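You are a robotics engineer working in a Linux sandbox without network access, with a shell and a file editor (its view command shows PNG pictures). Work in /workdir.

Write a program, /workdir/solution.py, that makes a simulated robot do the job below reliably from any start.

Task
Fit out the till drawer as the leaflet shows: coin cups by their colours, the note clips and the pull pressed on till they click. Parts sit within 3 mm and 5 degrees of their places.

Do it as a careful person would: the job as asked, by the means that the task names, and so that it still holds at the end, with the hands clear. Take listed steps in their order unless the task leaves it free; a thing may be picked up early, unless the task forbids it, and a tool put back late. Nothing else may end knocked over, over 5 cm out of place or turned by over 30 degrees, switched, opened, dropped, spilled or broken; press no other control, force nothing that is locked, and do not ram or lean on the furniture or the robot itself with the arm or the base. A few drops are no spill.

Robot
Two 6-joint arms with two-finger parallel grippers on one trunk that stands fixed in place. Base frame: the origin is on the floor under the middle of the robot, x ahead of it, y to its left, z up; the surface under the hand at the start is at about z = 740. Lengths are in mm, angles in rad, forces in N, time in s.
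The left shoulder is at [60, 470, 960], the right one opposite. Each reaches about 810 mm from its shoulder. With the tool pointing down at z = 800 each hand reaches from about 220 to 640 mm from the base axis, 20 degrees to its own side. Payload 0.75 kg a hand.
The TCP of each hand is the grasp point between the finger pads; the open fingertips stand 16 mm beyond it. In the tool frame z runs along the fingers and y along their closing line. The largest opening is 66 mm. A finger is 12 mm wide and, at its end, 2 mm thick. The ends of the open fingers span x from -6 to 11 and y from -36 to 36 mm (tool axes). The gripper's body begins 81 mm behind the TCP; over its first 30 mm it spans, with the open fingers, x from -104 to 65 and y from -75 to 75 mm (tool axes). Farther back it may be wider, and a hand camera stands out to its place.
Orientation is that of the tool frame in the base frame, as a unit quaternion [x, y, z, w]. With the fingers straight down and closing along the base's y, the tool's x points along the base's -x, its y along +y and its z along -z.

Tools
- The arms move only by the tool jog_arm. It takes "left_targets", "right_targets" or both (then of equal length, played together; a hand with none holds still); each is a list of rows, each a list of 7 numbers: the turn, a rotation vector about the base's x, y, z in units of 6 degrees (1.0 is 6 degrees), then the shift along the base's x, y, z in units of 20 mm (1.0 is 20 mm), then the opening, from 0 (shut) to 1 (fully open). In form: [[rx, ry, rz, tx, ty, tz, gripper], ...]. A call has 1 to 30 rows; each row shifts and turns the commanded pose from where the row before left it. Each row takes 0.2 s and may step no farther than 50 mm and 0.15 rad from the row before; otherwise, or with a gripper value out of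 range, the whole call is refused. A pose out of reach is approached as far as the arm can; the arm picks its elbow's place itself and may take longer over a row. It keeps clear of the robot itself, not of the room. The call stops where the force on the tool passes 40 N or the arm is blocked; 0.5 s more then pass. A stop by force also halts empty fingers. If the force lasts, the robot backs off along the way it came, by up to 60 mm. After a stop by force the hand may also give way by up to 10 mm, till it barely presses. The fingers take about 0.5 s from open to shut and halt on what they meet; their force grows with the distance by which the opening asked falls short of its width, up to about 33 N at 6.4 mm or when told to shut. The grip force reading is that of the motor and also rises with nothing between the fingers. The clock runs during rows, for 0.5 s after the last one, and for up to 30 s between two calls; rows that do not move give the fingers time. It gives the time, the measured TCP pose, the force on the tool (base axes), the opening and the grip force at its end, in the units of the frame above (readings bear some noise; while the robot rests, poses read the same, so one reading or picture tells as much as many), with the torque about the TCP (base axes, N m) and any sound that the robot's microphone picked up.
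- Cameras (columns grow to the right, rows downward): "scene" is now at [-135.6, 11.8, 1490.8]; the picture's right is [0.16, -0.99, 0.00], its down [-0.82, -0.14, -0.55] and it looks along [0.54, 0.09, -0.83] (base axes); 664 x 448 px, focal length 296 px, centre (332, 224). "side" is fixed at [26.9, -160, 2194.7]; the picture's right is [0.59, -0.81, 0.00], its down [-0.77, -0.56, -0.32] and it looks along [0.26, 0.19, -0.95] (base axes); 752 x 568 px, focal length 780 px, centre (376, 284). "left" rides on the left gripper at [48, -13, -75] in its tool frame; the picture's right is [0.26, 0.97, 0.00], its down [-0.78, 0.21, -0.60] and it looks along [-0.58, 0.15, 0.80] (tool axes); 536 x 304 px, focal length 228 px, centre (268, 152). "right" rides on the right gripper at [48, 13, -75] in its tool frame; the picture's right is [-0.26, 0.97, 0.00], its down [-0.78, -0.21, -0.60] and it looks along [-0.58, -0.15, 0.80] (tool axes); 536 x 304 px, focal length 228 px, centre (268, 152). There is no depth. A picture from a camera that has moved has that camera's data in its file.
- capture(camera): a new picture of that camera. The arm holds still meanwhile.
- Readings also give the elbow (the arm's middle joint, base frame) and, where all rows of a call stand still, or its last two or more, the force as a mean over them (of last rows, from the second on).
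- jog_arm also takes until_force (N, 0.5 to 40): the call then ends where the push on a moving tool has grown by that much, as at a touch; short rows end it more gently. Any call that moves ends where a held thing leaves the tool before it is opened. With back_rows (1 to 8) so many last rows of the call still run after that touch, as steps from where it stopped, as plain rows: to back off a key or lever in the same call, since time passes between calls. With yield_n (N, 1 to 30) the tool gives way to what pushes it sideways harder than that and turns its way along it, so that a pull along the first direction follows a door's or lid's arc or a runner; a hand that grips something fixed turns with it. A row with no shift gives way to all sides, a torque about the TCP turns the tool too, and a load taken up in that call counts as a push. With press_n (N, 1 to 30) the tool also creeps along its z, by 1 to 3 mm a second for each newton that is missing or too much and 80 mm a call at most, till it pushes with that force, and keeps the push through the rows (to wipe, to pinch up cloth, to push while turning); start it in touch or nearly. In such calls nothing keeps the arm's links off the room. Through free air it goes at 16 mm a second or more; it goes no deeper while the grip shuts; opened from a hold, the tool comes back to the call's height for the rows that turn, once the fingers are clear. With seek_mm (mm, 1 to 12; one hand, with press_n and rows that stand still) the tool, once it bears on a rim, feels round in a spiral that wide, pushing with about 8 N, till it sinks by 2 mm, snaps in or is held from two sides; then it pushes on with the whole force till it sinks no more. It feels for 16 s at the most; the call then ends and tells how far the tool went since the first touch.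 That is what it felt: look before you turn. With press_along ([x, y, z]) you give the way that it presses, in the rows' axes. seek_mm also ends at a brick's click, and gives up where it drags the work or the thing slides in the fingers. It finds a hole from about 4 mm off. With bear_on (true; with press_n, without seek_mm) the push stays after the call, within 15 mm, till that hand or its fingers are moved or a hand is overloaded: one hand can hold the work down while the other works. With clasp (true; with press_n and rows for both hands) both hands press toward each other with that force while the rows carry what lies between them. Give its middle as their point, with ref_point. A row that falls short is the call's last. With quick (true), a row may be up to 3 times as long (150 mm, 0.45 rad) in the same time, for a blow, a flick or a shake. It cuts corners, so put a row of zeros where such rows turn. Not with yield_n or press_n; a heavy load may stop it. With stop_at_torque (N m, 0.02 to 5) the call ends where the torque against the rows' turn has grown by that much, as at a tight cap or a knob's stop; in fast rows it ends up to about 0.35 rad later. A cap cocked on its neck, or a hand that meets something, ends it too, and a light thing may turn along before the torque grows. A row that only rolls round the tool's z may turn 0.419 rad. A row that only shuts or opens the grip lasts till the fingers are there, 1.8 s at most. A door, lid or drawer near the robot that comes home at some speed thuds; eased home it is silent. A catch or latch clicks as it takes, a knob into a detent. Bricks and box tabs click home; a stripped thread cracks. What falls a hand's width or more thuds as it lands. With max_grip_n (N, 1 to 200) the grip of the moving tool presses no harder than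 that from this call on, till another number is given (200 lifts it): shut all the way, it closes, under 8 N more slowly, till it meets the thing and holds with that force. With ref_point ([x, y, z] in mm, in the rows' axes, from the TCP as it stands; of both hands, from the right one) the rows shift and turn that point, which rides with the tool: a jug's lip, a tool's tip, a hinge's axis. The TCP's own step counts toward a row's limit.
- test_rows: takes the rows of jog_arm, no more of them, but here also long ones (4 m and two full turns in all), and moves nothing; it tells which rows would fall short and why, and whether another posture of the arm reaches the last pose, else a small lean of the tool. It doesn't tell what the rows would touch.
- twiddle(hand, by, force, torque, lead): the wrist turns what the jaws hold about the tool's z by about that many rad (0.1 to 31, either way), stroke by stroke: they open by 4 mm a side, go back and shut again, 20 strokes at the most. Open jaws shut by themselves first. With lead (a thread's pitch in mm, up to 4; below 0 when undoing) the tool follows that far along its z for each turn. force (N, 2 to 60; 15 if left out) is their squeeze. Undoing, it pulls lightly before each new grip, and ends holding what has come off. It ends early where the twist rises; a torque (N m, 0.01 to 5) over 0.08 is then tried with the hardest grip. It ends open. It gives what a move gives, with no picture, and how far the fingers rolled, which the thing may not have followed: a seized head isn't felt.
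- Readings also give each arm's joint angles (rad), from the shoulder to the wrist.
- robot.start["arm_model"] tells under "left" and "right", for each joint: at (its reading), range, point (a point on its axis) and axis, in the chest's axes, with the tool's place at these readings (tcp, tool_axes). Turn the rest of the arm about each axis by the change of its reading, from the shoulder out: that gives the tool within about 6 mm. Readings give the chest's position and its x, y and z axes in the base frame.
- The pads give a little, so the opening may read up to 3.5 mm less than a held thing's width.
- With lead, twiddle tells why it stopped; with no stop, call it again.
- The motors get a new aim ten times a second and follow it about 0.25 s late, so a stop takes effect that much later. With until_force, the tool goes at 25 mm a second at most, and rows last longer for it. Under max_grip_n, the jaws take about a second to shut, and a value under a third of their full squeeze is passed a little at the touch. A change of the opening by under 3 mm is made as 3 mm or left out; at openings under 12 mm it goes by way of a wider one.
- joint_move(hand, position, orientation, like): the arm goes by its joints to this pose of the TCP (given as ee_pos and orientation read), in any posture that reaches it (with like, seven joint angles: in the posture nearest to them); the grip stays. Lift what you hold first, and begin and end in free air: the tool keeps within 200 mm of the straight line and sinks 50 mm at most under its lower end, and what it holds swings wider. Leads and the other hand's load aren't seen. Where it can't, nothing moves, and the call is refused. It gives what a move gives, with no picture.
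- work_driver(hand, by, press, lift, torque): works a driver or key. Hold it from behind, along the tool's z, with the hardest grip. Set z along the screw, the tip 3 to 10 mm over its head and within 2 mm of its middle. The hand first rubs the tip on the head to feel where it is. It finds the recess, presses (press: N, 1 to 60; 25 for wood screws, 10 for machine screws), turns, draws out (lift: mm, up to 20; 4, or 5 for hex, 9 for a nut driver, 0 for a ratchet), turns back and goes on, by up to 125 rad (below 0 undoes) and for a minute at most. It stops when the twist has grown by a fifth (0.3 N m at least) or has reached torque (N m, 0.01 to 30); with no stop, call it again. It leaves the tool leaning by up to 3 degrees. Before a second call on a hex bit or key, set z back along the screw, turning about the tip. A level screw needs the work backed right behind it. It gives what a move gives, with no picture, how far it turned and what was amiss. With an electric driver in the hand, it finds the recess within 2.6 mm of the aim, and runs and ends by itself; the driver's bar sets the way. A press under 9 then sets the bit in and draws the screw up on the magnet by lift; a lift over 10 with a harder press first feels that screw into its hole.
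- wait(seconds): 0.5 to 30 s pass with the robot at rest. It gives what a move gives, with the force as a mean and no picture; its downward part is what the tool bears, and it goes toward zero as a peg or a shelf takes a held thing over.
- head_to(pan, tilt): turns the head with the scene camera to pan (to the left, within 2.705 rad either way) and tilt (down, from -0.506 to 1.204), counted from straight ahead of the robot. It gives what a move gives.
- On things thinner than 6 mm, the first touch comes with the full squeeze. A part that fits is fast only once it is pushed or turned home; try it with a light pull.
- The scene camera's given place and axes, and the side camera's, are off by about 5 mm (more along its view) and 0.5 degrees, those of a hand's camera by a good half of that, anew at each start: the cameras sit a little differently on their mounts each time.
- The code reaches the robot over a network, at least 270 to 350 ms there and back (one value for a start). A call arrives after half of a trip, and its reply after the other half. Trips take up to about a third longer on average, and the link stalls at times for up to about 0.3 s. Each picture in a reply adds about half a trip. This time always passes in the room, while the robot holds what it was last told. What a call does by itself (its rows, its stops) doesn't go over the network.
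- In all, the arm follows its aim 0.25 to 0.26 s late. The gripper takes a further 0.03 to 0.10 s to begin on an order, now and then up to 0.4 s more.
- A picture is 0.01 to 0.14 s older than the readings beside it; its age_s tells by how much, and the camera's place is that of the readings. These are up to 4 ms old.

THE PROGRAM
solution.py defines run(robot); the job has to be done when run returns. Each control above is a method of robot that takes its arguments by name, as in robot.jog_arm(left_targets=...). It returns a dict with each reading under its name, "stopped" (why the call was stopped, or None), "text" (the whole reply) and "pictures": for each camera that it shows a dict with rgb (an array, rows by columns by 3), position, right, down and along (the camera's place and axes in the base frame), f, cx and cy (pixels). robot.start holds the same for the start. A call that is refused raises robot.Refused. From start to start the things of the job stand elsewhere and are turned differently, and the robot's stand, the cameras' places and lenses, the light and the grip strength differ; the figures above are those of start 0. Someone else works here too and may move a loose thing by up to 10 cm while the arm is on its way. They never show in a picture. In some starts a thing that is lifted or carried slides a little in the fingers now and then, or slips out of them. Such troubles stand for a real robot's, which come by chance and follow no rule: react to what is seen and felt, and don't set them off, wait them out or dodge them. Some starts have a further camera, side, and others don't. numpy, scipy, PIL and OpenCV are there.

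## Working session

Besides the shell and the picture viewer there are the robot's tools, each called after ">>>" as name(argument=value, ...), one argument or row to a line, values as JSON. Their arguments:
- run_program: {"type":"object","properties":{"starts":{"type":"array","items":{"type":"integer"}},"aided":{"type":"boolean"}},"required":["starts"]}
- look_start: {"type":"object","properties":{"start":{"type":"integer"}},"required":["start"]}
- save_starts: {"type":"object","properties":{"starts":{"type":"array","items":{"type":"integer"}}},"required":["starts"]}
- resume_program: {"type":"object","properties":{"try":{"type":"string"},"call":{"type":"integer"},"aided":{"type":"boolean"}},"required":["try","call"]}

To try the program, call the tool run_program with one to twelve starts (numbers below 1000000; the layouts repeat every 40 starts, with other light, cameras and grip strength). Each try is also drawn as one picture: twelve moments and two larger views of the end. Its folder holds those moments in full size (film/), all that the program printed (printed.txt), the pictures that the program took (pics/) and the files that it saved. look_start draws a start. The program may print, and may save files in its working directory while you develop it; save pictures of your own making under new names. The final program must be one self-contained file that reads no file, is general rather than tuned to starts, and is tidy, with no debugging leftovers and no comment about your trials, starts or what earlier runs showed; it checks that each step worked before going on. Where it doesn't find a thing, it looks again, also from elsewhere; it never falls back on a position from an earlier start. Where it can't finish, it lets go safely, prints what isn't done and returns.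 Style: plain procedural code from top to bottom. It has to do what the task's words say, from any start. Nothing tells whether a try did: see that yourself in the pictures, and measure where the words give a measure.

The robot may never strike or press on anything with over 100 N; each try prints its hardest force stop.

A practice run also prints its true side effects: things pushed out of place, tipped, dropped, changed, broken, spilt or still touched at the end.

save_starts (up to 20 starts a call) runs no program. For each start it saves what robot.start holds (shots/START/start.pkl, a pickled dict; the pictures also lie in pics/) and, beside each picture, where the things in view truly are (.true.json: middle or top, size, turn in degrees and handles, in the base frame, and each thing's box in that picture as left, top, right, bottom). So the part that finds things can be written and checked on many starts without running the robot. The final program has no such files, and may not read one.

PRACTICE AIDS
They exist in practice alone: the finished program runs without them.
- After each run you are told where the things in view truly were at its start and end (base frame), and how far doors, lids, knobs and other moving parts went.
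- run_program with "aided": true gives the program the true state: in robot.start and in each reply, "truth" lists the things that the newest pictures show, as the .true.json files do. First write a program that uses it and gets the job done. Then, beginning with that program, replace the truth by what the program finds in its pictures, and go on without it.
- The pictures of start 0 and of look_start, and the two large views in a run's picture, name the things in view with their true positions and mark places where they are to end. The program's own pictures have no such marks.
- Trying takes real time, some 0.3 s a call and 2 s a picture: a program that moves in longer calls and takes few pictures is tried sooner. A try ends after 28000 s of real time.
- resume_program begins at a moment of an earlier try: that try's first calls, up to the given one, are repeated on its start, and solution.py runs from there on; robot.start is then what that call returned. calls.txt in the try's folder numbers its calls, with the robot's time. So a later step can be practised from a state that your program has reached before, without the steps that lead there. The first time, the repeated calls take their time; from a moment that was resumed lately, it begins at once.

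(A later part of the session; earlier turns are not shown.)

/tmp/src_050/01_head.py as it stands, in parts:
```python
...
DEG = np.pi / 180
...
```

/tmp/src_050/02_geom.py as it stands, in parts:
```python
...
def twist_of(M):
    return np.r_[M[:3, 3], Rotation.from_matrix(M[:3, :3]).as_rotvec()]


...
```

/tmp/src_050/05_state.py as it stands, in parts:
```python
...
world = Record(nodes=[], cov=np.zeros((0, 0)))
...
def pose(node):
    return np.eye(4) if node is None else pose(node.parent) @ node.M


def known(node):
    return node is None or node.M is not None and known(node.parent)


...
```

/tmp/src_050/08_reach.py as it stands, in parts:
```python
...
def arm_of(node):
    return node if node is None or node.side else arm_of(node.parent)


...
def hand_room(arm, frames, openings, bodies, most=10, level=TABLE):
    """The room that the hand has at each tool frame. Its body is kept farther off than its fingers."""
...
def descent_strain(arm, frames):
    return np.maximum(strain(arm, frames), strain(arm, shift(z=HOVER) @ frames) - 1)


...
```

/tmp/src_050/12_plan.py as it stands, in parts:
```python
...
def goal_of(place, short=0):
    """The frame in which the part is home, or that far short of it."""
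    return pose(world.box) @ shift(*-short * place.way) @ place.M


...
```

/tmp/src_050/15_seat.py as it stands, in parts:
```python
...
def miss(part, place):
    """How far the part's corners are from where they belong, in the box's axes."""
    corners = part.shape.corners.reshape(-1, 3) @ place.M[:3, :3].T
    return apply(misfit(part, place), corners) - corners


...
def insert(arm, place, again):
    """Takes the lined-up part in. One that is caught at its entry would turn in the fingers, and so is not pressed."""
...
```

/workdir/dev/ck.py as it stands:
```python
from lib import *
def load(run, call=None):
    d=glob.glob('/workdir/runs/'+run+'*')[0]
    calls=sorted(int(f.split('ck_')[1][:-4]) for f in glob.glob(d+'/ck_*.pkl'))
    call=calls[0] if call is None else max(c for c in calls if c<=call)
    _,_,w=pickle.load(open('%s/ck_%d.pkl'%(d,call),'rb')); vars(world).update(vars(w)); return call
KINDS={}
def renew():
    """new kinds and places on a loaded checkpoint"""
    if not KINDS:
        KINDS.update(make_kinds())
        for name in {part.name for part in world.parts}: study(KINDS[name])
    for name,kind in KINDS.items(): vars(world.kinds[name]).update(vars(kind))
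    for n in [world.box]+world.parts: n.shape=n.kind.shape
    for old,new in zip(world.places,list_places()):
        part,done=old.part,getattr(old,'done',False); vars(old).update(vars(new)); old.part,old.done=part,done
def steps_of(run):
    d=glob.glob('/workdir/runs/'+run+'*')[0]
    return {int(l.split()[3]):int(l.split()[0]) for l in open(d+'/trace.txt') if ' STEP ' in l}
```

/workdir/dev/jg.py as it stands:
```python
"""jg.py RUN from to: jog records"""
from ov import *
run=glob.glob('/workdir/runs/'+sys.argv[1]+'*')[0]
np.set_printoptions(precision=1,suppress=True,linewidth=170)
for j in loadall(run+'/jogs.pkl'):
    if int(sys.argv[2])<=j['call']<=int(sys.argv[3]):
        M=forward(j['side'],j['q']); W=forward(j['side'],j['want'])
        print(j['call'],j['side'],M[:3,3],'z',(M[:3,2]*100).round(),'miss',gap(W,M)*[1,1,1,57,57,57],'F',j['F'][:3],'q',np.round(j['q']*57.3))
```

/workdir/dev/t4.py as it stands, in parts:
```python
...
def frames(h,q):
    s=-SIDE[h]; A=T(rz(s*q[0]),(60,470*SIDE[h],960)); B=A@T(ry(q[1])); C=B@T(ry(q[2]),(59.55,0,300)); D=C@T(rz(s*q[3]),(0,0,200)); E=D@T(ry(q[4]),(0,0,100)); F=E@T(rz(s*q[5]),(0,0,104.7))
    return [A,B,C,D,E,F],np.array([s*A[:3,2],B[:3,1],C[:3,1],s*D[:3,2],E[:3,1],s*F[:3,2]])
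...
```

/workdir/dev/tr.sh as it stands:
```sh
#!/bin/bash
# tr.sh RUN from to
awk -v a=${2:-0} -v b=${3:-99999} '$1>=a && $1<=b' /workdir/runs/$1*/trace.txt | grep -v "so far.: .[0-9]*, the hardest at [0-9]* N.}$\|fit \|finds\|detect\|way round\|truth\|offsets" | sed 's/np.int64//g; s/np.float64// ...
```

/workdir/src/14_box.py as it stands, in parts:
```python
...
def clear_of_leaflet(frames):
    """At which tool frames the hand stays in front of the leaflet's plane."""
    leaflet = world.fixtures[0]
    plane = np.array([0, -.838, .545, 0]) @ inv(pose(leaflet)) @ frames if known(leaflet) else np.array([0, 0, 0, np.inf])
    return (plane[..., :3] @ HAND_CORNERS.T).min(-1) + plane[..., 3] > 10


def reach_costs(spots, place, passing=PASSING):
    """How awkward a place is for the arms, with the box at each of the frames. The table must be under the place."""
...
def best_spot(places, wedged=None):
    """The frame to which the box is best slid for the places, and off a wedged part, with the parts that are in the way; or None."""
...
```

```bash
cd /workdir/dev && cat > /tmp/t1.py <<'E'
import sys; sys.path.insert(0,'/workdir/dev')
from ck import *
load('051_start162',724)
best_spot.__globals__["dev_note"]=lambda *a: print(*a)
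np.set_printoptions(precision=1,suppress=True,linewidth=150)
print(pose(world.box)[:3,3], pose(world.fixtures[0])[:3,3], twist_of(pose(world.fixtures[0]))[3:]/DEG, world.table)
place=world.places[6]; kind=place.kind; g=kind.grasps; firm=g.costs<2
print('reach',reach_costs(pose(world.box)[None],place,0))
for arm in world.arms:
  for turn in kind.alike:
    F=goal_of(place,0)@turn@g.frames[firm]; w=g.widths[firm]
    ds=descent_strain(arm,F); ok=(ds<np.inf)&(F[:,2,2]<-.45)
    print(arm.name, ok.sum())
    for k in np.flatnonzero(ok):
        rooms={}
        for n in world.nodes:
            if n.shape is not None and known(n) and arm_of(n) is None:
                r=hand_room(arm,F[k:k+1],w[k]+4,[(n.shape,pose(n))],5)[0]
                if r<.5: rooms[n.name]=round(float(r),1)
        print('  ',k,w[k],round(ds[k],1),F[k,:3,2], clear_of_leaflet(F[k:k+1]), rooms)
for p in world.places[:6]: print(p.kind.name, miss(p.part,p).min(0), miss(p.part,p).max(0))
E
python3 /tmp/t1.py
```

```text
[413.2 -21.6 740. ] [ 684.  -140.1  740. ] [  0.2  -0.1 -91.2] [[    1.     -0.1  -933.9]
 [    0.1    -1.   -789.4]
 [    0.9    -0.5 -1023.2]
 [   -1.      0.    227.3]
 [   -1.      0.1   232.3]
 [   -1.      0.1   234.2]
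 [    1.      0.1  -979.6]
 [   -0.4     0.9  -363.4]
 [   -1.     -0.    224.3]
 [   -1.     -0.    223.2]
 [   -1.     -0.1   192.9]
 [   -1.     -0.    219.1]
 [   -0.1    -1.   -672.8]
 [   -0.1    -1.   -670.4]
 [   -0.4    -0.9  -523.6]
 [   -0.2    -1.   -640.8]
 [    1.     -0.1  -932.9]
 [    1.     -0.1  -925.7]
 [   -1.      0.2   169.3]
 [   -1.      0.1   231.5]
 [    0.2     1.   -591.2]
 [    0.3     0.9  -736.6]
 [    0.1     1.   -530.1]
 [    0.1     1.   -521.1]
 [    0.1     1.   -522.4]]
reach [1.5]
left 11
   28 49 4.7 [ 0.5 -0.1 -0.9] [ True] {'box': -0.8, 'long divider': -3.0, 'front': -7.7}
   29 49 5.1 [ 0.5 -0.1 -0.9] [ True] {'box': -1.2, 'long divider': -3.0, 'front': -7.7}
   30 49 1.8 [ 0.7 -0.2 -0.7] [ True] {'box': -1.0, 'long divider': -3.9, 'short divider': -6.7, 'front': -8.5}
   31 49 1.9 [ 0.7 -0.2 -0.7] [ True] {'box': -1.5, 'long divider': -7.7, 'short divider': 0.2, 'front': -7.7}
   32 49 2.6 [ 0.8 -0.2 -0.5] [ True] {'platform': -24.7, 'box': -24.7, 'leaflet': -24.7, 'rail': -24.7, 'rack': -24.7, 'long divider': -24.7, 'short divider': -24.7, 'front': -24.7, 'red cup': -24.7, 'yellow cup': -24.7, 'grey cup': -24.7, 'note clip': -24.7, 'pull': -24.7}
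   33 49 2.7 [ 0.8 -0.2 -0.5] [ True] {'platform': -4.6, 'box': -7.0, 'leaflet': -4.6, 'rail': -4.6, 'rack': -4.6, 'long divider': -8.0, 'short divider': -7.9, 'front': -11.1, 'red cup': -4.6, 'yellow cup': -4.6, 'grey cup': -4.6, 'note clip': -4.6, 'pull': -4.6}
   124 49 4.0 [ 0.5 -0.1 -0.9] [ True] {'long divider': 0.2}
   126 49 1.5 [ 0.7 -0.2 -0.7] [ True] {'long divider': 0.1, 'front': -0.6}
   127 49 1.5 [ 0.7 -0.2 -0.7] [ True] {'long divider': 0.4}
   128 49 2.2 [ 0.8 -0.2 -0.5] [ True] {'box': -3.4, 'long divider': -4.0, 'short divider': -8.2, 'front': -7.7}
   129 49 2.3 [ 0.8 -0.2 -0.5] [ True] {'long divider': -7.7, 'short divider': -1.6, 'front': -6.8}
left 11
   16 49 2.7 [ 0.8 -0.2 -0.5] [ True] {'platform': -4.6, 'box': -7.0, 'leaflet': -4.6, 'rail': -4.6, 'rack': -4.6, 'long divider': -8.0, 'short divider': -7.9, 'front': -11.1, 'red cup': -4.6, 'yellow cup': -4.6, 'grey cup': -4.6, 'note clip': -4.6, 'pull': -4.6}
   17 49 2.6 [ 0.8 -0.2 -0.5] [ True] {'platform': -24.7, 'box': -24.7, 'leaflet': -24.7, 'rail': -24.7, 'rack': -24.7, 'long divider': -24.7, 'short divider': -24.7, 'front': -24.7, 'red cup': -24.7, 'yellow cup': -24.7, 'grey cup': -24.7, 'note clip': -24.7, 'pull': -24.7}
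   18 49 1.9 [ 0.7 -0.2 -0.7] [ True] {'box': -1.5, 'long divider': -7.7, 'short divider': 0.2, 'front': -7.7}
   19 49 1.8 [ 0.7 -0.2 -0.7] [ True] {'box': -1.0, 'long divider': -3.9, 'short divider': -6.7, 'front': -8.5}
   20 49 5.1 [ 0.5 -0.1 -0.9] [ True] {'box': -1.2, 'long divider': -3.0, 'front': -7.7}
   21 49 4.7 [ 0.5 -0.1 -0.9] [ True] {'box': -0.8, 'long divider': -3.0, 'front': -7.7}
   112 49 2.3 [ 0.8 -0.2 -0.5] [ True] {'long divider': -7.7, 'short divider': -1.6, 'front': -6.8}
   113 49 2.2 [ 0.8 -0.2 -0.5] [ True] {'box': -3.4, 'long divider': -4.0, 'short divider': -8.2, 'front': -7.7}
   114 49 1.5 [ 0.7 -0.2 -0.7] [ True] {'long divider': 0.4}
   115 49 1.5 [ 0.7 -0.2 -0.7] [ True] {'long divider': 0.1, 'front': -0.6}
   117 49 4.0 [ 0.5 -0.1 -0.9] [ True] {'long divider': 0.2}
right 8
   64 32 2.9 [ 0.2  0.8 -0.5] [ True] {'platform': -3.4, 'box': -8.5, 'leaflet': -3.4, 'rail': -3.4, 'rack': -3.4, 'long divider': -3.4, 'short divider': -3.4, 'front': -3.4, 'red cup': -3.4, 'yellow cup': -3.4, 'grey cup': -3.4, 'note clip': -3.4, 'pull': -3.4}
   65 32 2.8 [ 0.2  0.8 -0.5] [ True] {'platform': -23.4, 'box': -23.4, 'leaflet': -23.4, 'rail': -23.4, 'rack': -23.4, 'long divider': -23.4, 'short divider': -23.4, 'front': -23.4, 'red cup': -23.4, 'yellow cup': -23.4, 'grey cup': -23.4, 'note clip': -23.4, 'pull': -23.4}
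   66 32 2.5 [ 0.2  0.7 -0.7] [ True] {'box': -6.2, 'long divider': -3.1}
   67 32 2.4 [ 0.2  0.7 -0.7] [ True] {'box': -7.2, 'long divider': -3.2}
   160 32 2.4 [ 0.2  0.8 -0.5] [ True] {'box': -5.4}
   161 32 2.3 [ 0.2  0.8 -0.5] [ True] {'box': -7.9}
   162 32 2.0 [ 0.2  0.7 -0.7] [ True] {'box': -2.7}
   163 32 1.9 [ 0.2  0.7 -0.7] [ True] {'box': -7.1}
right 8
   78 32 2.4 [ 0.2  0.7 -0.7] [ True] {'box': -7.2, 'long divider': -3.2}
   79 32 2.5 [ 0.2  0.7 -0.7] [ True] {'box': -6.2, 'long divider': -3.1}
   80 32 2.8 [ 0.2  0.8 -0.5] [ True] {'platform': -23.4, 'box': -23.4, 'leaflet': -23.4, 'rail': -23.4, 'rack': -23.4, 'long divider': -23.4, 'short divider': -23.4, 'front': -23.4, 'red cup': -23.4, 'yellow cup': -23.4, 'grey cup': -23.4, 'note clip': -23.4, 'pull': -23.4}
   81 32 2.9 [ 0.2  0.8 -0.5] [ True] {'platform': -3.4, 'box': -8.5, 'leaflet': -3.4, 'rail': -3.4, 'rack': -3.4, 'long divider': -3.4, 'short divider': -3.4, 'front': -3.4, 'red cup': -3.4, 'yellow cup': -3.4, 'grey cup': -3.4, 'note clip': -3.4, 'pull': -3.4}
   174 32 1.9 [ 0.2  0.7 -0.7] [ True] {'box': -7.1}
   175 32 2.0 [ 0.2  0.7 -0.7] [ True] {'box': -2.7}
   176 32 2.3 [ 0.2  0.8 -0.5] [ True] {'box': -7.9}
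   177 32 2.4 [ 0.2  0.8 -0.5] [ True] {'box': -5.4}
long divider [ 0.2 -0.2  0.1] [0.3 0.4 0.9]
long divider [ 0.2 -0.8  1. ] [ 0.3 -0.1  1.7]
short divider [-1.7 -0.  -0.5] [1.  0.  0.2]
short divider [-0.7 -0.1 -0.3] [ 0.4 -0.1  0.5]
short divider [-0.5 -0.  -0.1] [0.  0.  0.2]
front [-0.1 -0.6 -0.1] [-0.  -0.2  0.6]
```

```bash
cd /workdir/dev && grep -n "def dev_truth" -A22 hooks.py; awk '$1>=120 && $1<=290' ../runs/051_start160/trace.txt | grep "truth \(before\|pressed\)\|height\|closed\|direct" | cut -c1-110 | head -70
```

```text
33:def dev_truth(tag):
34-    if not DEV.truth: return
35-    for t in DEV.truth:
36-        c = [n for n in [world.box] + world.parts if known(n) and n.name.split()[-1] == t['name'].split()[-1]]
37-        if not c: continue
38-        d = [apply(pose(n), np.array([0, 0, 27.]) if n is world.box else np.zeros(3)) - t['centre'] for n in c]; k = np.argmin(norm(d, axis=1))
39-        if c[k] is world.box or c[k].parent is not None or in_box(pose(c[k])[:3, 3]): dev_note('    truth', tag, t['name'], d[k].round(1), t['yaw'], t['tilt'])
40-CFG = json.load(open('/workdir/dev/cfg.json'))
41-def dev_step(k):
42-    steps = CFG.get('steps')
43-    if steps is not None and k not in steps and k >= 0: return False
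44-    dev_note('STEP', k, world.places[k].kind.name, 'cpu %.0f' % time.process_time(), 'real %.0f' % (time.time() - DEV.t0))
45-    robot, world.robot = world.robot, None; DEV.begun = DEV.t
46-    for n in world.nodes:
47-        if hasattr(n, 'pic'): n.pic = Record(f=n.pic.f, size=n.pic.size, centre=n.pic.centre)
48-    with open('ck_%d.pkl' % DEV.calls, 'wb') as f: pickle.dump((DEV.calls, DEV.t, world), f)
49-    open('ck_%d_%.1f.t' % (DEV.calls, DEV.t), 'w'); world.robot = robot
50-    return True
51-def dev_resume(robot):
52-    if robot.start['time_s'] < 1: return False
53-    src = CFG['resume']
54-    DEV.calls, DEV.t, w = pickle.load(open('/workdir/runs/%s/ck_%d.pkl' % tuple(src), 'rb'))
55-    vars(world).update(vars(w)); world.robot = robot; DEV.begun = DEV.t
128 272 closed right long divider 6.0 5.1
129 274 direct [ inf 0.71]
143 297     truth before till drawer box [2.5 1.1 0.1] -78.0 0
143 297     truth before long divider [1.9 0.6 0.4] 102.0 0
148 312 height [-0.47 -0.26 32.42] [ 0.53  0.25 41.87]
148 312     truth pressed till drawer box [2.3 0.6 0.1] -78.0 0
148 312     truth pressed long divider [1.9 1.2 0.2] 102.0 2
152 315 height [ 0.9  -2.85 53.25] [ 1.69 -0.01 60.48]
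152 315     truth pressed till drawer box [2.3 0.5 0.1] -78.0 0
152 315     truth pressed long divider [ 1.7  0.6 -0. ] 103.0 2
163 328     truth before till drawer box [2.1 0.2 0.1] -78.0 0
163 328     truth before long divider [2.3 0.9 0.4] 102.0 1
168 344 height [-0.64  0.27 35.63] [-0.18  0.89 40.26]
168 344     truth pressed till drawer box [1.7 0.6 0.1] -78.0 0
168 344     truth pressed long divider [1.8 0.7 0. ] 102.0 1
172 347 height [ 0.61 -0.61 52.13] [ 1.    0.67 56.03]
172 347     truth pressed till drawer box [1.7 0.5 0.1] -78.0 0
172 347     truth pressed long divider [2.5 0.3 0.2] 102.0 1
185 364     truth before till drawer box [1.6 0.4 0.1] -78.0 0
185 364     truth before long divider [ 2.   0.5 -0.3] 102.0 0
190 379 height [-1.36 -0.16 23.99] [ 1.15  2.06 43.88]
190 379     truth pressed till drawer box [1.5 0.5 0.1] -78.0 0
190 379     truth pressed long divider [2.  0.4 0. ] 102.0 4
194 382 height [-0.66 -0.34 54.17] [ 1.83  2.83 73.83]
194 382     truth pressed till drawer box [1.4 0.5 0.1] -78.0 0
194 382     truth pressed long divider [2.3 0.8 0.1] 103.0 4
209 403     truth before till drawer box [1.5 0.5 0.1] -78.0 0
209 403     truth before long divider [1.9 0.5 0.1] 102.0 0
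214 418 height [ 0.27 -0.09 35.53] [ 1.02  0.05 42.93]
214 418     truth pressed till drawer box [2.  0.3 0.1] -78.0 0
214 418     truth pressed long divider [1.7 0.3 0.3] 102.0 1
218 421 height [ 2.72 -1.45 51.48] [ 3.72 -0.11 60.76]
218 421     truth pressed till drawer box [1.9 0.1 0.1] -78.0 0
218 421     truth pressed long divider [2.4 0.4 0.2] 102.0 2
230 442     truth before till drawer box [2.1 0.2 0.1] -78.0 0
230 442     truth before long divider [2.3 0.4 0.4] 102.0 0
235 458 height [ 0.19 -0.41 28.54] [ 1.79  0.91 42.39]
235 458     truth pressed till drawer box [ 2.3 -0.2  0.1] -78.0 0
235 458     truth pressed long divider [ 2.4 -0.6  0.5] 102.0 3
239 461 height [ 0.68 -1.99 48.88] [ 2.9  -0.65 67.19]
239 461     truth pressed till drawer box [ 2.3 -0.2  0.1] -77.0 0
239 461     truth pressed long divider [2.  0.2 0.1] 103.0 4
252 484     truth before till drawer box [ 2.2 -0.   0.1] -77.0 0
252 484     truth before long divider [2.2 0.2 0.3] 103.0 0
257 499 height [-0.06 -0.1  32.07] [ 0.85  0.64 40.76]
257 499     truth pressed till drawer box [ 2.  -0.2  0.1] -77.0 0
257 499     truth pressed long divider [ 1.9 -0.   0.5] 103.0 2
261 502 height [ 0.87 -1.3  52.91] [ 1.61  0.28 60.  ]
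261 502     truth pressed till drawer box [1.9 0.2 0.1] -77.0 0
261 502     truth pressed long divider [2.3 0.4 0.5] 103.0 2
276 534 closed right long divider 6.0 5.1
277 536 direct [ inf 0.42]
286 552     truth before till drawer box [2.  0.4 0.1] -77.0 0
286 552     truth before long divider [2.8 0.5 0.1] 102.0 0
```

```bash
cd /workdir/dev && sed -n 1,40p ../src/04_shapes.py; for r in 046 047 048 050 051; do python3 st.py $r 0 1 2 3 4 5; done 2>/dev/null | python3 -c "
import sys,re,collections
H=collections.defaultdict(list)
for l in sys.stdin:
    w=l.split(); k={0:'long',1:'long',5:'front'}.get(int(w[1]),'short')
    for m in re.finditer(r'a\d (-?\d+)/(-?\d+)',l): H[k].append((int(m[2]),int(m[1])))
for k,v in H.items():
    print(k,sorted(collections.Counter(a for a,b in v).items()))
    print('   ',[(a,b) for a,b in sorted(v) if a>=(30 if k=='short' else 40)])
"
```

```text
# ---------------------------------------------------------------- the shapes of the things and of the robot

TABLE, FLOOR, PLATFORM, PLATFORM_TOP = 740., 8., 160., 835.
FRONT_SLOT, LONG_SLOTS, SHORT_SLOTS, NOTCHES = -105., (-81., -25.), (-72., 0., 72.), (-108., -36., 36., 108.)
RIM = np.array([(-152., -116, 0), (152, -116, 0), (152, 116, 0), (-152, 116, 0)])


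def post(a, b, low, high, ease_a, ease_b):
    """The outline of what stands between two slots, with a bevel on each side that is eased."""
    return [(a, low), (b, low), *([(b, high - 1.8), (b - 1.3, high)] if ease_b else [(b, high)]),
            *([(a + 1.3, high), (a, high - 1.8)] if ease_a else [(a, high)])]


def box_shape():
    """Origin under the middle, x along the long dividers, y toward the back wall."""
    pieces = [block(-152, 152, -116, 116, 0, 7.7)]
    for s in (-1, 1):
        pieces.append(block(s * 146.4, s * 152, -116, 116, 7.7, 54))
        for n, (a, b) in enumerate(spans(-116, 116, [(FRONT_SLOT, 12.5)] + [(y, 6.4) for y in LONG_SLOTS])):
            pieces.append(prism(post(a, b, 7.7, 54, n > 0, n < 3), X, s * 141, s * 146.4))
    notches, slots = [(x, 21.2) for x in NOTCHES], [(x, 6.4) for x in SHORT_SLOTS]
    pieces.append(block(-141, 141, 111.5, 116, 7.7, 36))
    pieces += [block(a, b, 111.5, 116, 36, 42) for a, b in spans(-141, 141, notches)]
    pieces += [block(a, b, 106, 111.5, 7.7, 36) for a, b in spans(-141, 141, slots)]
    pieces += [prism(post(a, b, 36, 42, n in (2, 4, 6), n in (1, 3, 5)), Y, 106, 111.5)
               for n, (a, b) in enumerate(spans(-141, 141, notches + slots))]
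    return solid(pieces, 'birch', 3)


def divider_shape(length, notches, side, colour):
    """Origin in the middle; the notches are in the upper (side 1) or the lower half (-1)."""
    teeth = [prism(post(a, b, 0, 13, n > 0, n < len(notches)), Y, -3, 3) * [1, 1, side]
             for n, (a, b) in enumerate(spans(-length / 2, length / 2, [(x, 6.6) for x in notches]))]
    return solid([block(-length / 2, length / 2, -3, 3, -13 * side, 0)] + teeth, colour)


def front_shape():
    """Origin in the middle; the holes face -y."""
    return solid([block(-145, 145, -6, 6, -23, 23)], 'oak', holes=[prism(octagon(x, 0, 4), Y, -6.1, -5) for x in (-24, 24)])

long [(34, 2), (35, 6), (36, 19), (37, 23), (38, 35), (39, 19), (40, 14), (41, 7), (42, 4), (43, 5), (44, 7), (46, 1), (47, 1)]
    [(40, 28), (40, 28), (40, 30), (40, 31), (40, 32), (40, 32), (40, 34), (40, 34), (40, 36), (40, 36), (40, 36), (40, 36), (40, 37), (40, 37), (41, 29), (41, 30), (41, 32), (41, 32), (41, 33), (41, 33), (41, 36), (42, 29), (42, 32), (42, 32), (42, 33), (43, 33), (43, 35), (43, 35), (43, 35), (43, 36), (44, 24), (44, 26), (44, 26), (44, 34), (44, 35), (44, 35), (44, 35), (46, 33), (47, 36)]
short [(21, 3), (22, 5), (23, 8), (24, 36), (25, 37), (26, 35), (27, 21), (28, 14), (29, 6), (31, 7), (32, 3), (33, 4)]
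    [(31, 13), (31, 19), (31, 20), (31, 21), (31, 22), (31, 23), (31, 24), (32, 23), (32, 25), (32, 25), (33, 19), (33, 24), (33, 25), (33, 27)]
front [(35, 2), (36, 5), (37, 15), (38, 15), (39, 16), (40, 3), (41, 3), (42, 1), (43, 2), (44, 4), (46, 4), (47, 2)]
    [(40, 34), (40, 34), (40, 35), (41, 32), (41, 35), (41, 35), (42, 37), (43, 33), (43, 34), (44, 30), (44, 32), (44, 35), (44, 37), (46, 26), (46, 28), (46, 30), (46, 31), (47, 31), (47, 32)]
```

```bash
cd /workdir/dev && ./tr.sh 051_start163 960 1075 170; ./tr.sh 051_start160 1105 1150 170; grep -h "stopped\|force" ../runs/051_start163/trace.txt | cut -c1-250 | head -5
```

```text
960 1882 doubt 0.59
963 1885 aim [ 0.08 -1.1  12.21] [ 0.63 -0.62 13.1 ]
966 1889 aim [-0.3  -0.55 14.16] [-0.23 -0.45 14.38]
969 1904 pressed 2.19 [-11.1, -11.6, 4.4]
971 1904 height [-0.39  0.01  1.1 ] [0.06 0.54 2.14]
972 1908 pressed 2.4 [-9.0, -9.7, 12.4]
974 1908 height [-0.76 -0.61 -1.36] [-0.25  1.1   2.29]
975 1911   reply jog_arm None {'right hand out of reach, approached as far as the arm can': 'row 7 (row 7: joint 2 at its end (1 is at the shoulder); short by 0.0 mm and 
981 1919 RESULT note clip True False [-0.27 -0.6  -2.37] [1.34 1.07 1.69]
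994 1946 TROUBLE the box is not where it was
1002 1963 RESULT note clip True False [-0.42 -0.59 -0.6 ] [0.31 0.15 0.96]
1009 1981   reply jog_arm stopped in row 14 (left hand): the force on the tool passed its limit at 40 N (the readings are from after the stop); the commanded pose is now 
1019 1998 RESULT note clip True False [-0.33 -1.18 -1.23] [0.42 0.33 2.13]
1041 2042   confirmed note clip 0.63
1041 2042 pick cost 9.86 ['note clip', 'left'] [(45), 13]
1049 2057 closed left note clip 16.4 15.6
1050 2059 direct [inf]
1050 2059 change 15.33 9.03
1056 2074 pick cost 2.71 ['note clip', 'left'] [(47), 13]
1063 2082 closed left note clip 16.4 15.6
1064 2084 direct [1.33]
1064 2084 change 15.33 11.67
1068 2094 doubt 0.61
1071 2097 aim [ 0.62 -0.21 14.07] [ 0.74  0.07 14.66]
1073 2101 aim [-0.31  1.83 15.03] [ 0.24  2.01 15.33]
1105 2193 aim [ 0.05  0.49 13.67] [ 0.21  0.67 14.  ]
1108 2208 pressed 5.52 [0.2, -0.4, 4.2]
1110 2208 height [-1.36  0.62  5.09] [-0.95  1.05  5.97]
1114 2225 pressed 1.75 [-1.7, -2.0, 2.9]
1116 2225 height [-0.39  1.12  1.45] [-0.24  1.29  1.83]
1117 2229 pressed 1.62 [-8.9, -8.6, 13.4]
1119 2229 height [-0.37  0.94 -0.19] [-0.29  1.8   1.67]
1126 2242 RESULT note clip True False [-0.33 -0.63 -1.86] [-0.26  0.89  1.45]
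1134 2265   reply jog_arm None {'heard': 'snap'}
1139 2271 TROUBLE the box is not where it was
1143 2277 RESULT note clip False True [0.   0.   0.72] [0.   0.   0.72]
1143 2277 STEP 17 note clip cpu 88 real 3782
1143 2277 pick cost 16.94 ['note clip', 'left'] [(114), 13]
1150 2293 closed left note clip 16.4 15.4
1009 1981   reply jog_arm stopped in row 14 (left hand): the force on the tool passed its limit at 40 N (the readings are from after the stop); the commanded pose is now the measured one {'stopped in row 14 (left hand)': 'the force on the tool passed
```

```bash
cd /workdir/dev && awk '$1>=966 && $1<=1042' ../runs/051_start163/trace.txt | grep -v "truth.*\(cup\|divider\|front\)" | cut -c1-130 | head -70; python3 jg.py 051_start163 984 994 | cut -c1-200;  ls ../runs/051_start163/v | awk -F. '$1>=966 && $1<=1045' | sort -n | tr '\n' ' '
```

```text
966 1889     fit l box  n132 s0.73 w0.56 u1 d0.2 
966 1889     fit l note clip  n130 s0.64 w0.60 u3 d0.4 
966 1889 aim [-0.3  -0.55 14.16] [-0.23 -0.45 14.38]
966 1889     truth before till drawer box [-6.1  1.8  0.1] -74.0 0
969 1904 pressed 2.19 [-11.1, -11.6, 4.4]
970 1904     fit r box  n184 s0.69 w0.61 u2 d0.5 
970 1904     fit r note clip  n74 s0.61 w0.56 u1 d0.7 
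971 1904     fit l box  n127 s0.71 w0.54 u1 d0.3 
971 1904     fit l note clip  n107 s0.78 w0.75 u7 d1.2 
971 1904 height [-0.39  0.01  1.1 ] [0.06 0.54 2.14]
971 1904     truth pressed till drawer box [-6.3  2.3  0.1] -74.0 0
972 1908 pressed 2.4 [-9.0, -9.7, 12.4]
973 1908     fit r box  n180 s0.18 w0.15 u1 d0.8 BAD
973 1908     fit r box again n187 s0.65 w0.54 u12 d6.0 
973 1908     fit r note clip  n73 s0.64 w0.59 u1 d0.7 
974 1908     fit l box  n126 s0.74 w0.60 u5 d0.7 
974 1908     fit l note clip  n102 s0.73 w0.69 u4 d1.0 
974 1908 height [-0.76 -0.61 -1.36] [-0.25  1.1   2.29]
974 1908     truth pressed till drawer box [-5.5  2.5  0.1] -73.0 0
975 1911   reply jog_arm None {'right hand out of reach, approached as far as the arm can': 'row 7 (row 7: joint 2 at its end (1 i
981 1919     fit r box  n154 s0.25 w0.16 u2 d0.9 BAD
981 1919     fit r box again n155 s0.27 w0.19 u1 d1.1 BAD
981 1919     fit r box again n167 s0.67 w0.55 u1 d4.0 
981 1919     fit r note clip  n75 s0.80 w0.79 u4 d0.5 
981 1919 RESULT note clip True False [-0.27 -0.6  -2.37] [1.34 1.07 1.69]
981 1919     truth after till drawer box [-6.2  1.7  0.1] -73.0 0
985 1931     fit l box  n177 s0.58 w0.47 u6 d1.5 
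985 1931     fit l box again n184 s0.57 w0.48 u2 d1.6 
985 1931     fit l box again n181 s0.58 w0.48 u0 d1.7 
993 1946     fit l box  n166 s0.15 w0.09 u1 d0.8 BAD
993 1946     fit l box again n163 s0.16 w0.09 u1 d1.5 BAD
993 1946     fit l box again n223 s0.24 w0.16 u3 d11.9 BAD
993 1946     fit l note clip  n88 s0.14 w0.06 u3 d1.6 BAD
993 1946     fit l note clip again n88 s0.17 w0.11 u2 d1.8 BAD
993 1946     fit l note clip again n99 s0.14 w0.12 u4 d10.5 BAD
994 1946     fit s box  n216 s0.30 w0.21 u1 d0.7 BAD
994 1946     fit s box again n214 s0.33 w0.28 u6 d2.6 BAD
994 1946     fit s box again n219 s0.39 w0.37 u1 d7.5 BAD
994 1946 TROUBLE the box is not where it was
997 1953   finds scene {'box': [0.75, 0.74, 0.5, 0.47]}
997 1953     fit s box  n223 s0.76 w0.74 u0 d0.1 
997 1953   detect box 0.75 [464.  24. 740.] True
998 1953     fit s box  n223 s0.76 w0.73 u0 d0.0 
998 1953   finds scene {}
1000 1960     fit r box  n201 s0.70 w0.64 u0 d0.5 
1000 1960     fit r note clip  n149 s0.81 w0.80 u1 d0.3 
1002 1963     fit r box  n183 s0.67 w0.61 u1 d0.5 
1002 1963     fit r note clip  n95 s0.66 w0.62 u1 d0.2 
1002 1963 RESULT note clip True False [-0.42 -0.59 -0.6 ] [0.31 0.15 0.96]
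1002 1963     truth after till drawer box [-6.5  1.5 -0. ] -70.0 0
1005 1972     fit l box  n210 s0.56 w0.49 u4 d1.4 
1005 1972     fit l box again n210 s0.57 w0.50 u2 d1.5 
1005 1972     fit l box again n207 s0.57 w0.51 u0 d1.7 
1009 1981   reply jog_arm stopped in row 14 (left hand): the force on the tool passed its limit at 40 N (the readings are from aft
1013 1987     fit l box  n192 s0.18 w0.08 u2 d1.0 BAD
1013 1987     fit l box again n191 s0.19 w0.07 u1 d1.3 BAD
1013 1987     fit l box again n215 s0.49 w0.31 u4 d11.2 BAD
1013 1987     fit l note clip  n103 s0.06 w0.01 u1 d0.7 BAD
1013 1987     fit l note clip again n99 s0.16 w0.12 u10 d4.2 BAD
1013 1987     fit l note clip again n106 s0.21 w0.18 u10 d3.9 BAD
1014 1987     fit s box  n219 s0.28 w0.12 u0 d0.1 BAD
1014 1987     fit s box again n220 s0.29 w0.15 u1 d0.7 BAD
1014 1987     fit s box again n227 s0.68 w0.64 u4 d10.2 
1017 1993     fit l box  n194 s0.64 w0.51 u1 d0.7 
1017 1993     fit l box again n193 s0.64 w0.55 u1 d1.0 
1017 1993     fit l note clip  n105 s0.79 w0.76 u0 d0.1 
1019 1998     fit l box  n284 s0.68 w0.56 u2 d0.9 
1019 1998     fit l note clip  n142 s0.71 w0.66 u6 d1.5 
1019 1998 RESULT note clip True False [-0.33 -1.18 -1.23] [0.42 0.33 2.13]
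1019 1998     truth after till drawer box [-5.9  1.3  0. ] -67.0 0
984 1 [583.6  15.7 845.6] z [ 54. -41. -73.] miss [-3.7  3.8 -8.3  0.5  0.5 -0.5] F [ 4.3 -3.   1.1] q [42. 53. 57. -7. 28. 68.]
987 1 [588.   13.6 825.1] z [ 55. -41. -73.] miss [ 0.5 -0.2  5.5 -0.  -0.1 -0.1] F [-7.8  7.   1.4] q [42. 56. 55. -8. 26. 70.]
988 1 [590.2  13.9 819. ] z [ 55. -41. -72.] miss [ 2.8  0.5  1.2 -0.3 -0.2  0.5] F [0.4 0.5 1.7] q [42. 57. 55. -9. 25. 71.]
991 1 [586.7  16.5 850.1] z [ 55. -40. -73.] miss [ -9.2  12.  -31.    3.1   3.1   0.1] F [-1.   0.  -3.5] q [42. 53. 56. -8. 29. 70.]
966.png 970.png 971.png 973.png 974.png 981.png 985.png 993.png 994.png 997.png 998.png 1000.png 1002.png 1005.png 1013.png 1014.png 1017.png 1019.png 1021.png 1029.png 1030.png 1033.png 1035.png 1037.png 1039.png 1041.png 1043.png 1045.png 
```

```bash
cd /workdir/dev && awk '$1>=1019 && $1<=1042' ../runs/051_start163/trace.txt | grep -v "truth.*\(cup\|divider\|front\)" | cut -c1-130 | head -40; python3 jg.py 051_start163 1005 1030 | cut -c1-200; python3 jg.py 051_start160 1126 1140 | cut -c1-200; python3 ov.py 051_start163 3 0.8 974 981 1000 1002 1017 1019 1029 1039 1041
```

```text
1019 1998     fit l box  n284 s0.68 w0.56 u2 d0.9 
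1019 1998     fit l note clip  n142 s0.71 w0.66 u6 d1.5 
1019 1998 RESULT note clip True False [-0.33 -1.18 -1.23] [0.42 0.33 2.13]
1019 1998     truth after till drawer box [-5.9  1.3  0. ] -67.0 0
1021 2002     fit l box  n220 s0.61 w0.50 u2 d1.1 
1021 2002     fit l box again n218 s0.61 w0.51 u1 d1.2 
1021 2002     fit l box again n220 s0.62 w0.51 u0 d1.4 
1029 2017     fit l box  n241 s0.09 w0.05 u2 d0.9 BAD
1029 2017     fit l box again n236 s0.12 w0.07 u3 d2.0 BAD
1029 2017     fit l box again n275 s0.22 w0.16 u6 d16.5 BAD
1029 2017     fit l note clip  n89 s0.05 w0.04 u0 d0.7 BAD
1029 2017     fit l note clip again n87 s0.12 w0.07 u8 d4.6 BAD
1029 2017     fit l note clip again n88 s0.14 w0.07 u3 d7.8 BAD
1030 2017     fit s box  n218 s0.35 w0.27 u2 d0.7 BAD
1030 2017     fit s box again n217 s0.39 w0.33 u6 d2.0 BAD
1030 2017     fit s box again n237 s0.66 w0.61 u3 d8.7 
1033 2023     fit l box  n155 s0.62 w0.58 u0 d0.2 
1033 2023     fit l note clip  n112 s0.43 w0.33 u9 d2.8 BAD
1033 2023     fit l note clip again n108 s0.55 w0.42 u6 d1.3 
1033 2023     fit l note clip again n109 s0.50 w0.38 u6 d1.7 
1035 2027     fit l box  n204 s0.65 w0.53 u2 d0.8 
1035 2027     fit l note clip  n133 s0.32 w0.20 u6 d0.8 BAD
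1035 2027     fit l note clip again n121 s0.73 w0.65 u27 d3.6 
1035 2027     fit l note clip again n112 s0.57 w0.51 u14 d4.0 
1037 2032     fit s box  n229 s0.71 w0.69 u0 d0.2 
1037 2032   finds scene {}
1039 2038     fit l box  n354 s0.60 w0.48 u2 d1.1 
1039 2038     fit l box again n353 s0.61 w0.49 u1 d1.2 
1039 2038     fit l box again n359 s0.61 w0.51 u0 d1.3 
1039 2038     fit l rail  n77 s0.78 w0.74 u0 d0.1 
1039 2038     fit l rack  n69 s0.68 w0.64 u0 d0.2 
1039 2038   finds left {}
1039 2038   finds left {'note clip': [0.65, 0.46, 0.43, 0.38]}
1039 2038     fit l note clip  n122 s0.72 w0.67 u1 d3.9 
1039 2038   detect note clip 0.65 [567.  59. 779.] True
1041 2042     fit l box  n226 s0.61 w0.56 u1 d0.7 
1041 2042     fit l note clip  n106 s0.71 w0.64 u3 d2.1 
1041 2042   confirmed note clip 0.63
1041 2042 pick cost 9.86 ['note clip', 'left'] [np.int64(45), 13]
1007 1 [584.3  34.6 820.3] z [ 42. -46. -78.] miss [ 4.2  3.1  1.6 -0.2 -0.3  0.4] F [ 0.3 -0.7  2.2] q [38. 54. 57. 12. 30. 52.]
1008 1 [578.7  30.3 817.7] z [ 42. -47. -78.] miss [-1.5 -1.2  1.  -0.2  0.   0. ] F [ 1.5 -2.4  2.3] q [39. 54. 58. 12. 30. 53.]
1011 1 [585.9  12.9 857.5] z [ 46. -52. -72.] miss [ -3.2   2.5 -13.4   1.2   0.6  -0.5] F [-0.3  1.3 -3. ] q [39. 53. 56. 13. 29. 52.]
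1016 1 [533.3  42.9 826.4] z [ 62.  -5. -78.] miss [-3.5  0.9 -6.8  0.   0.6 -0.3] F [ 2.  -1.3  2.9] q [ 50.  51.  63. -39.  44. 170.]
1018 1 [502.2  56.8 826.8] z [ 11. -21. -97.] miss [2.7 2.3 1.8 0.2 0.1 0.2] F [ 0.5 -1.9  1.9] q [41. 51. 54.  5. 62. 16.]
1020 1 [576.1  41.5 852.6] z [ 43. -45. -78.] miss [-0.1 -3.  -1.7  0.1  0.1 -0.1] F [ 0.5 -0.9  1.7] q [38. 49. 61.  9. 32. 57.]
1023 1 [574.7  46.1 821.2] z [ 44. -45. -78.] miss [-1.   0.9  1.7 -0.1 -0.2 -0. ] F [ 0.3 -1.4  2.5] q [38. 51. 64. 11. 27. 55.]
1024 1 [576.1  44.7 817.1] z [ 44. -45. -78.] miss [ 0.2 -0.2 -0.7 -0.2 -0.1  0. ] F [ 0.9 -0.7  2.1] q [38. 52. 63. 11. 27. 55.]
1027 1 [575.6  46.5 857.9] z [ 43. -45. -78.] miss [ -9.2   9.3 -19.8   2.2   2.5  -0.4] F [ 5.8 -4.1 -2.1] q [38. 48. 62. 10. 32. 56.]
1128 -1 [ 326.7 -551.9  999.6] z [   2.    7. -100.] miss [-0.  -0.6  0.  -0.4 -0.  -0.1] F [ 4.5 -0.8 -0.3] q [-20. -14. 117.   4.  77.   9.]
1129 1 [561.5  16.1 841.7] z [ 47. -42. -77.] miss [ 0.3  2.4 -4.   0.6  0.4  0.1] F [ 0.5 -1.   2. ] q [42. 51. 60. -1. 30. 63.]
1132 1 [559.9  13.8 811.9] z [ 47. -43. -77.] miss [-0.9 -0.7  0.3 -0.2  0.2 -0.1] F [ 0.3 -0.3  2.1] q [42. 53. 61.  0. 25. 63.]
1133 1 [561.3  14.1 809.1] z [ 48. -43. -77.] miss [ 0.5 -0.4 -0.5  0.3 -0.3 -0.4] F [-0.6  0.4  1.8] q [42. 54. 61. -1. 25. 63.]
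1136 1 [560.3  17.7 845.7] z [ 47. -42. -78.] miss [ -9.6  11.7 -26.3   3.    3.    0.2] F [-1.  -0.5 -2.9] q [42. 50. 61. -1. 30. 64.]
```

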